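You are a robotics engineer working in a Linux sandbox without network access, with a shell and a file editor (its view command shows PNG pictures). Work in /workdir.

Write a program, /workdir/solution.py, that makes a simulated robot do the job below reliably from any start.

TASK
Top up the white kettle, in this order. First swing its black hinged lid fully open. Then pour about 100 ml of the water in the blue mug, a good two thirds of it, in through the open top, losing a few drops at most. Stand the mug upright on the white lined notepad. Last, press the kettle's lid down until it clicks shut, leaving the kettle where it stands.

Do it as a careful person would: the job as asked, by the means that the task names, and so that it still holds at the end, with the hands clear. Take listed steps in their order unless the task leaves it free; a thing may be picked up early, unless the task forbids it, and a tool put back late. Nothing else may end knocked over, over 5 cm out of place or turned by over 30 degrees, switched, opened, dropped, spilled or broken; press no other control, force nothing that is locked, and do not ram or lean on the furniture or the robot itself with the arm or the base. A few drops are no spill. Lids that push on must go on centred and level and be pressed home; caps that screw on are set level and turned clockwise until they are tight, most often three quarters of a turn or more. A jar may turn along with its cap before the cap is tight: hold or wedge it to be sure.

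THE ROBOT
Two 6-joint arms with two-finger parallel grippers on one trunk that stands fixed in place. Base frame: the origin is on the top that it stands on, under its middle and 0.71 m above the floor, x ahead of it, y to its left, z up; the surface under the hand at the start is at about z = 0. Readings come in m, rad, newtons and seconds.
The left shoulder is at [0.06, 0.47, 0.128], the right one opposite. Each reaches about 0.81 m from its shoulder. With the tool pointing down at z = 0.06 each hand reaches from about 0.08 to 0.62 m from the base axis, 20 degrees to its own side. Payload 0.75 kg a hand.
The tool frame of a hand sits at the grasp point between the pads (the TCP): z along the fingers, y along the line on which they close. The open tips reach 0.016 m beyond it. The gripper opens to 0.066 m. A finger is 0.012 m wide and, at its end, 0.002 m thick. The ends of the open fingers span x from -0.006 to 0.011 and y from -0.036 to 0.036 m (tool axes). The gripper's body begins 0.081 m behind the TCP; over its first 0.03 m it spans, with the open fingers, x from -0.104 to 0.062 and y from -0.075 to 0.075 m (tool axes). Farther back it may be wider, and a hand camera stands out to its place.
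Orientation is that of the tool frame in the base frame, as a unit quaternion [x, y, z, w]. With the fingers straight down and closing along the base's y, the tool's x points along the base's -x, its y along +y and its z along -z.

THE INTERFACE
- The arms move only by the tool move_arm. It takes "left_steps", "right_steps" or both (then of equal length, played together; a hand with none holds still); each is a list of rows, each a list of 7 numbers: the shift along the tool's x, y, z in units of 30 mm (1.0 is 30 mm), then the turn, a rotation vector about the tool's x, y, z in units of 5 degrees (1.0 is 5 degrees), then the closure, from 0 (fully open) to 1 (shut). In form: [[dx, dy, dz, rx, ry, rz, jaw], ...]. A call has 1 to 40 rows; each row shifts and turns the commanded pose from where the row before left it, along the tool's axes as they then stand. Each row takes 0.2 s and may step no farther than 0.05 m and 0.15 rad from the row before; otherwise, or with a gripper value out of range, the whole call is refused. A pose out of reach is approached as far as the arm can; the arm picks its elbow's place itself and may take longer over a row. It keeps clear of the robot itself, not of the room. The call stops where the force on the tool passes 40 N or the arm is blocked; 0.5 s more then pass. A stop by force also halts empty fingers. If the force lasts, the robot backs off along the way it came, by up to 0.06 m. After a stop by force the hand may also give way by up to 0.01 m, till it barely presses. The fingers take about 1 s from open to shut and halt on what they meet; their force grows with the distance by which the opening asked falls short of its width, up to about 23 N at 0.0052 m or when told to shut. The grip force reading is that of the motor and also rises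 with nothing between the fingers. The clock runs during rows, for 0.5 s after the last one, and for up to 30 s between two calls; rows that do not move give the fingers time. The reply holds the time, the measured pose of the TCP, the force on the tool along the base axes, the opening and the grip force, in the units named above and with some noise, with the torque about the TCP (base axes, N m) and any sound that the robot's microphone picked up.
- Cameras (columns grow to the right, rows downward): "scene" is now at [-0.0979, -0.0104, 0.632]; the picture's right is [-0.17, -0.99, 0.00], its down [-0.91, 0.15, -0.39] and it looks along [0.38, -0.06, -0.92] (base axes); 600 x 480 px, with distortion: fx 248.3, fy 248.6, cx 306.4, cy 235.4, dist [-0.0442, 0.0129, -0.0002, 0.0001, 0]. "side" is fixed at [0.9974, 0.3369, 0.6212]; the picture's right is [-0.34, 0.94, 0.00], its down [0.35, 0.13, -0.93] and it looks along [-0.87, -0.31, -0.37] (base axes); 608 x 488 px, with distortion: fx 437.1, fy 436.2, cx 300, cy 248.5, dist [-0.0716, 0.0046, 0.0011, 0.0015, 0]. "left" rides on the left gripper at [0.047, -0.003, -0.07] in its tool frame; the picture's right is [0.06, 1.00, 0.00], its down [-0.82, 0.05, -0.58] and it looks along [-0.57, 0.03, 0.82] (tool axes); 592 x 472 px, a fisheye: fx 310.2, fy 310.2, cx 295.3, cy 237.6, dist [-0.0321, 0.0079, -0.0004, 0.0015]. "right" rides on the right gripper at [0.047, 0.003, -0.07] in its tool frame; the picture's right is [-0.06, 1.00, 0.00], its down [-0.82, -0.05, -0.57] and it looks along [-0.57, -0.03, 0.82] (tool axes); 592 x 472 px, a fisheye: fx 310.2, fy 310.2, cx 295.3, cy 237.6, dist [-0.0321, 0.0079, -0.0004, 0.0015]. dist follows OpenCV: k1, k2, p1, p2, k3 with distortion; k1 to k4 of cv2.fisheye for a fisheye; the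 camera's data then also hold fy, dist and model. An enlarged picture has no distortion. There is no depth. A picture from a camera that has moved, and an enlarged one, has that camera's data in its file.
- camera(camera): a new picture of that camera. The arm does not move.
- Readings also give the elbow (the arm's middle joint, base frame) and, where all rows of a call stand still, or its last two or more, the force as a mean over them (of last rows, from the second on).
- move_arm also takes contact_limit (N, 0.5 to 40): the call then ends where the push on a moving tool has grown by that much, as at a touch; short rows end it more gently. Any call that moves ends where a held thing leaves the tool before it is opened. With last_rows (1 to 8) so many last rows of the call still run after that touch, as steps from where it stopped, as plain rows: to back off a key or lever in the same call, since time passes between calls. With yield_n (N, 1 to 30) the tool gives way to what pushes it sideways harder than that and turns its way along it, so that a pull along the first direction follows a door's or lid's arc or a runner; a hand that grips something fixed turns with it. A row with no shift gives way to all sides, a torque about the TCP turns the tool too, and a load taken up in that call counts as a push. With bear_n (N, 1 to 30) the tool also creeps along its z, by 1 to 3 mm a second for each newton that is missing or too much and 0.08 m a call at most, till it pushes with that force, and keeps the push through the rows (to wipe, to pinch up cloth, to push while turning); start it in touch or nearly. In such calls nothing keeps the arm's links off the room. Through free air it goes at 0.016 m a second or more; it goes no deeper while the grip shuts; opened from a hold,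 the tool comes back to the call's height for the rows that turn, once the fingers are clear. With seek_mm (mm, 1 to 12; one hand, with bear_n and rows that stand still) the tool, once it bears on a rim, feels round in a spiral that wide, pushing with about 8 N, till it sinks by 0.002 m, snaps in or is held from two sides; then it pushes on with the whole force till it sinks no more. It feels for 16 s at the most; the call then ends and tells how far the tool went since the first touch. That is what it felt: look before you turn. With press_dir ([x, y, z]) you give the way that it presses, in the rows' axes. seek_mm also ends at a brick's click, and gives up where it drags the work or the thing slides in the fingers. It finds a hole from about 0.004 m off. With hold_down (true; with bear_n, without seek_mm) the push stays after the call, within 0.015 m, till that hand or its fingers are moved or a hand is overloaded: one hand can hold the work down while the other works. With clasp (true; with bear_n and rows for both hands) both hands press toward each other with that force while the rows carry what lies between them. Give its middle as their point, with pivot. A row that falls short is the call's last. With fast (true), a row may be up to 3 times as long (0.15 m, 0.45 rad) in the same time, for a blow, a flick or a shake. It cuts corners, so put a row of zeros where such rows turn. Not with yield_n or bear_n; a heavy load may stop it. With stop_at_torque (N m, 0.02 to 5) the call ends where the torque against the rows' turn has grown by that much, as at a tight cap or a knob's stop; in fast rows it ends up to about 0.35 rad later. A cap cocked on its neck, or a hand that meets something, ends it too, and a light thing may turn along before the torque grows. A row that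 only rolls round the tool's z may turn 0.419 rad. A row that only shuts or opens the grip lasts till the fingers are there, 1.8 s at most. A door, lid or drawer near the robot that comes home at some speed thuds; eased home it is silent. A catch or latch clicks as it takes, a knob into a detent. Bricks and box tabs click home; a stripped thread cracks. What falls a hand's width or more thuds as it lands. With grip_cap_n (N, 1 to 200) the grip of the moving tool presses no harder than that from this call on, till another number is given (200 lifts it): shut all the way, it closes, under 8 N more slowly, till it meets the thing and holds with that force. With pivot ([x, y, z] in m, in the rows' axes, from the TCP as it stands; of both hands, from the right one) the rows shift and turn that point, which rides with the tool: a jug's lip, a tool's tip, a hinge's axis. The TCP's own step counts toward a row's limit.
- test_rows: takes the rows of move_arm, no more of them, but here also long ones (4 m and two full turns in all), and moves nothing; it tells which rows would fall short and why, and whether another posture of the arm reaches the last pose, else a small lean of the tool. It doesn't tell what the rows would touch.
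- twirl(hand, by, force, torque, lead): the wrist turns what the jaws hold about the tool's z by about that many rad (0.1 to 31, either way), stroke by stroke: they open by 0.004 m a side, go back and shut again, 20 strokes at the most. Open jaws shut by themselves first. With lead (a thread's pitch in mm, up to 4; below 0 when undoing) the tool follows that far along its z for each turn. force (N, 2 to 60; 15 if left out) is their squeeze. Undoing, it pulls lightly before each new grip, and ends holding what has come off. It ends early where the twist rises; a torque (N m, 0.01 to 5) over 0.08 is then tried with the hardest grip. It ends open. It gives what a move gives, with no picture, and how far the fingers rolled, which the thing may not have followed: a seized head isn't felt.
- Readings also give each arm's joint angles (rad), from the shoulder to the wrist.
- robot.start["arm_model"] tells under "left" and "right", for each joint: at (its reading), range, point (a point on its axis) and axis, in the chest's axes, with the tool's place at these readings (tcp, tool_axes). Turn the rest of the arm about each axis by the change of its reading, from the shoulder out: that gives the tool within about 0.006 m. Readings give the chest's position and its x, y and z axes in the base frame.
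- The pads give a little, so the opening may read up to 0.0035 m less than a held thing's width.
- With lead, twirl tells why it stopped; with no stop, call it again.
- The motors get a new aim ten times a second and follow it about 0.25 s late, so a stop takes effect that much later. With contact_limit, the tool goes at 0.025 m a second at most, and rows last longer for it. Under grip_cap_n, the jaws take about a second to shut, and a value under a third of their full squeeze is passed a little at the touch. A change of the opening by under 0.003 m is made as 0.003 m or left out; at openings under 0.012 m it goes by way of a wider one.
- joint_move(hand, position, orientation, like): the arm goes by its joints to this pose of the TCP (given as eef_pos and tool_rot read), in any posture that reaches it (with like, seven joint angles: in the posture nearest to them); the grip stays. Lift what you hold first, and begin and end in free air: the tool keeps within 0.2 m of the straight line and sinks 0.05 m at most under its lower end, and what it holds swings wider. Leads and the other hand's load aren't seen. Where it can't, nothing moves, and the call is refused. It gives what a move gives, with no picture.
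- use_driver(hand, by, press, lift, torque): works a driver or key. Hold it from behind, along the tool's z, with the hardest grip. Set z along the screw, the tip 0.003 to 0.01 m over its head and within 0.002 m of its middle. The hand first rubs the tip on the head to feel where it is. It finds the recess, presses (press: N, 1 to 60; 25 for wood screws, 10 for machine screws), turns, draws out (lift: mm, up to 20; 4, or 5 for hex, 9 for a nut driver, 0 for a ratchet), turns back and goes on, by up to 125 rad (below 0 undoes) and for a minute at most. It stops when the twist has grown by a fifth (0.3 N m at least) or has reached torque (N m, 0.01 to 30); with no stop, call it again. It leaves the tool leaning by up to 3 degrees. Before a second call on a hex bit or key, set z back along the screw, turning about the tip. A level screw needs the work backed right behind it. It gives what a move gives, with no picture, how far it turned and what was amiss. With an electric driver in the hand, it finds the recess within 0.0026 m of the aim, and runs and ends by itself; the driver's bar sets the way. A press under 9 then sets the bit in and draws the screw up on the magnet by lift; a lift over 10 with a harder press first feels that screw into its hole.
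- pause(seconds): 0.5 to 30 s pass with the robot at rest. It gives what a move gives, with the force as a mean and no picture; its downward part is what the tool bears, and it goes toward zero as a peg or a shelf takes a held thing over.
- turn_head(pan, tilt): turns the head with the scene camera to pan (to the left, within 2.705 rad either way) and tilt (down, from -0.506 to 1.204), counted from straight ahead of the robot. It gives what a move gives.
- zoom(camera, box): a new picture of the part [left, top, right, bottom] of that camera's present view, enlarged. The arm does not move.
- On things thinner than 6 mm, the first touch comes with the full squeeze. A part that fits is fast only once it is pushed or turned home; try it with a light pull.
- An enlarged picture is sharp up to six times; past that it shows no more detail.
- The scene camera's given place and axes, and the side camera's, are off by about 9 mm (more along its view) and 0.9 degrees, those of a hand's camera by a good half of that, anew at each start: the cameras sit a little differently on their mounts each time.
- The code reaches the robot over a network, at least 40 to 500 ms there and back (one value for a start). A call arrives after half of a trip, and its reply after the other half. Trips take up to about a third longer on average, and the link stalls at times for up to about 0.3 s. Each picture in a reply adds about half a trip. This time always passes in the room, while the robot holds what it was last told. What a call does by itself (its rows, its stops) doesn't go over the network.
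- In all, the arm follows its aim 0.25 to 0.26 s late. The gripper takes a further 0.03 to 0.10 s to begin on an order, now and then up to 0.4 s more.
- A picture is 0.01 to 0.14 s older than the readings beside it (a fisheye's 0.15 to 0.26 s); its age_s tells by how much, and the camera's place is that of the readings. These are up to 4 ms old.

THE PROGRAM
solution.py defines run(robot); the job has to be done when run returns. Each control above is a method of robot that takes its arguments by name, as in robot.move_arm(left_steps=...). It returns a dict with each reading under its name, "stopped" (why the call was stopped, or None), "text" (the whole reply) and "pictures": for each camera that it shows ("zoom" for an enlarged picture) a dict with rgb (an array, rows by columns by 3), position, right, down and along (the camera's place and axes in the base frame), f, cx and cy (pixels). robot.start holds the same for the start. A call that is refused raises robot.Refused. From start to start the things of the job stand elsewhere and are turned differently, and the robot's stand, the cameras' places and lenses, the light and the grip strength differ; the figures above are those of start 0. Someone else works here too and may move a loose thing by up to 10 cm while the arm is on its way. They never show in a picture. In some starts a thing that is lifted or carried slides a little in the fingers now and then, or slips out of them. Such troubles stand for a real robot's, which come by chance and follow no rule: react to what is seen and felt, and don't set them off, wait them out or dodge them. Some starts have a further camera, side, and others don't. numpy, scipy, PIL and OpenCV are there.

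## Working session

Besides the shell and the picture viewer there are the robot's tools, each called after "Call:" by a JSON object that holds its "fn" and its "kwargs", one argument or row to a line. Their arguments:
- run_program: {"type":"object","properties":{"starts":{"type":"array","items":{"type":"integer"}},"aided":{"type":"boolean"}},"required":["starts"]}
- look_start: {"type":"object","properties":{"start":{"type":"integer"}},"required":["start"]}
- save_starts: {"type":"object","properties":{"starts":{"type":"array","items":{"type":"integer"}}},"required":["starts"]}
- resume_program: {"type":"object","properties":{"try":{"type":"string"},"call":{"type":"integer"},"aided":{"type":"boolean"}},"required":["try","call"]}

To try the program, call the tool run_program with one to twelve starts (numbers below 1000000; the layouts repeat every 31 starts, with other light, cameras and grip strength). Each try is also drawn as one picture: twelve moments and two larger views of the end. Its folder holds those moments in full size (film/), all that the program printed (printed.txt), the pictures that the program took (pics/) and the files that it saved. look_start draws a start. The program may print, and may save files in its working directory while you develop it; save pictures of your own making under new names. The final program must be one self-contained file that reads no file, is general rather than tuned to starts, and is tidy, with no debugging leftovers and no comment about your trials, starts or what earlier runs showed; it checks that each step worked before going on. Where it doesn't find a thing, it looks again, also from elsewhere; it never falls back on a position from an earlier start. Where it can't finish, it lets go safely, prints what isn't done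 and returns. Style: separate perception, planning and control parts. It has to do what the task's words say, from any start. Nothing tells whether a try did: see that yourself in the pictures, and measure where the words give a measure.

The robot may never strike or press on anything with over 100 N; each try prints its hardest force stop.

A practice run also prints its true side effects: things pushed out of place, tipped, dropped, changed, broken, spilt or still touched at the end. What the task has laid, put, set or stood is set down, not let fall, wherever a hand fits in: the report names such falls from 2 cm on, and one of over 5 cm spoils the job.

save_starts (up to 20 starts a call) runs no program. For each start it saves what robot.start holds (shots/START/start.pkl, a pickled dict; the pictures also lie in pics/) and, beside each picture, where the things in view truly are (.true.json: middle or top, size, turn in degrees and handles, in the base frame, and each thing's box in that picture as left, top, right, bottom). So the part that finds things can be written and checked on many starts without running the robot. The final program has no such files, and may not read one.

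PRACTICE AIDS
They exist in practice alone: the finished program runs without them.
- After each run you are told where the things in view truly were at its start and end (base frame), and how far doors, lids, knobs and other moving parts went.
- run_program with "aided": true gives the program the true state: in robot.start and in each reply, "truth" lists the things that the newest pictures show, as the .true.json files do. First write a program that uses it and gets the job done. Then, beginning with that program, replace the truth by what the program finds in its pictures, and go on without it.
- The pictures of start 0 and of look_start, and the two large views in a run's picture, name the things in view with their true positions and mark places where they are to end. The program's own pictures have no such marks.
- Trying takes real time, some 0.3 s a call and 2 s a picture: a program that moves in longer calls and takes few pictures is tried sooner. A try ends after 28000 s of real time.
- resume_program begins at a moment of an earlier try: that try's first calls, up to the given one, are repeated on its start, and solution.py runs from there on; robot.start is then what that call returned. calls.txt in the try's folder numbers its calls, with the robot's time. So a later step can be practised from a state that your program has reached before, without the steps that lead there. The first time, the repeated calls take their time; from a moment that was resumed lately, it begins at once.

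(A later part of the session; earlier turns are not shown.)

View /workdir/view/t.png

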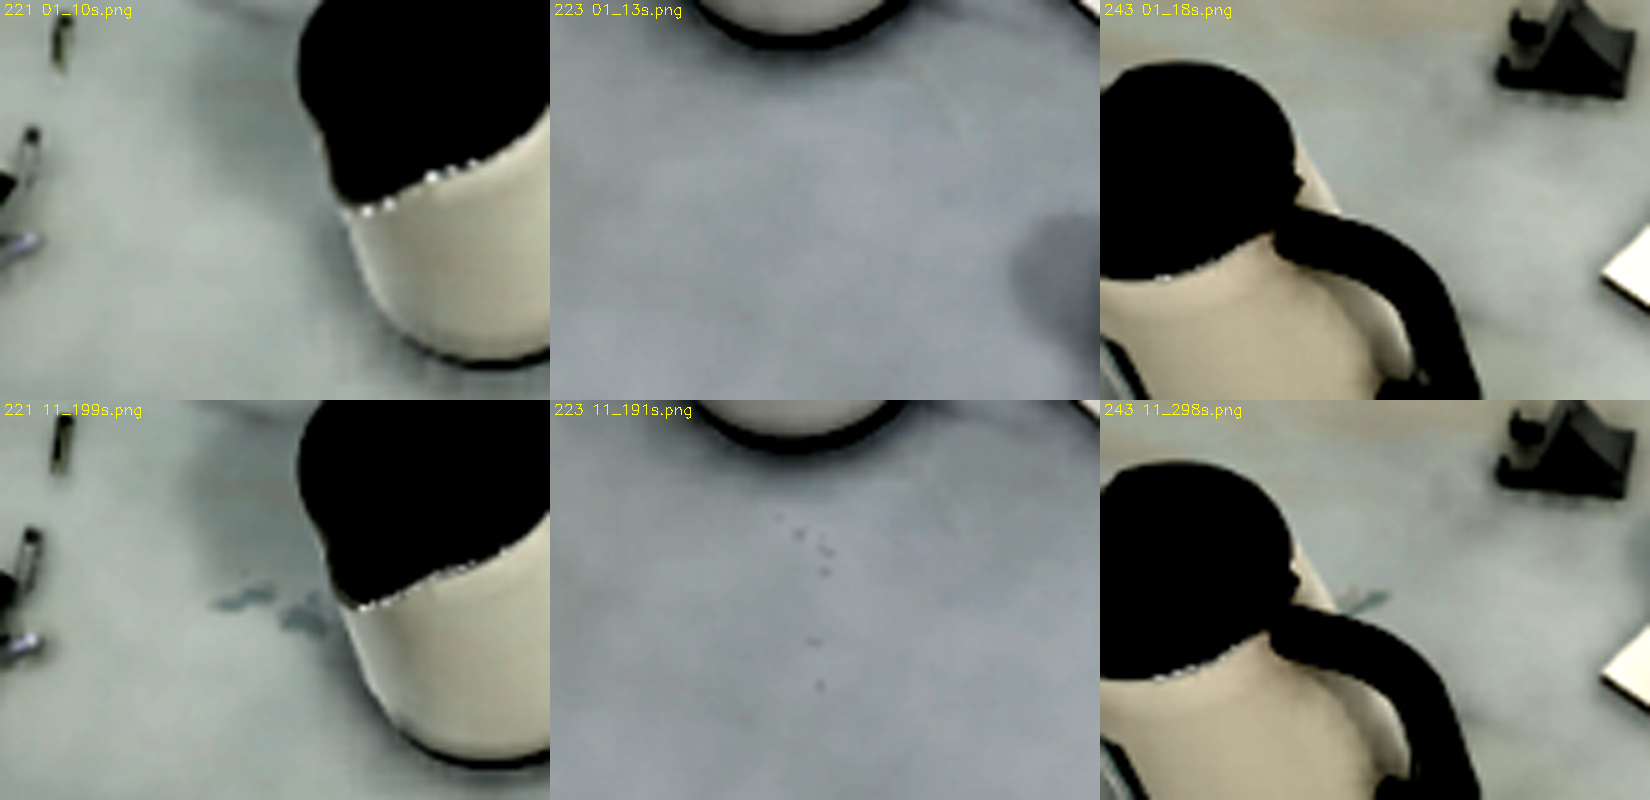

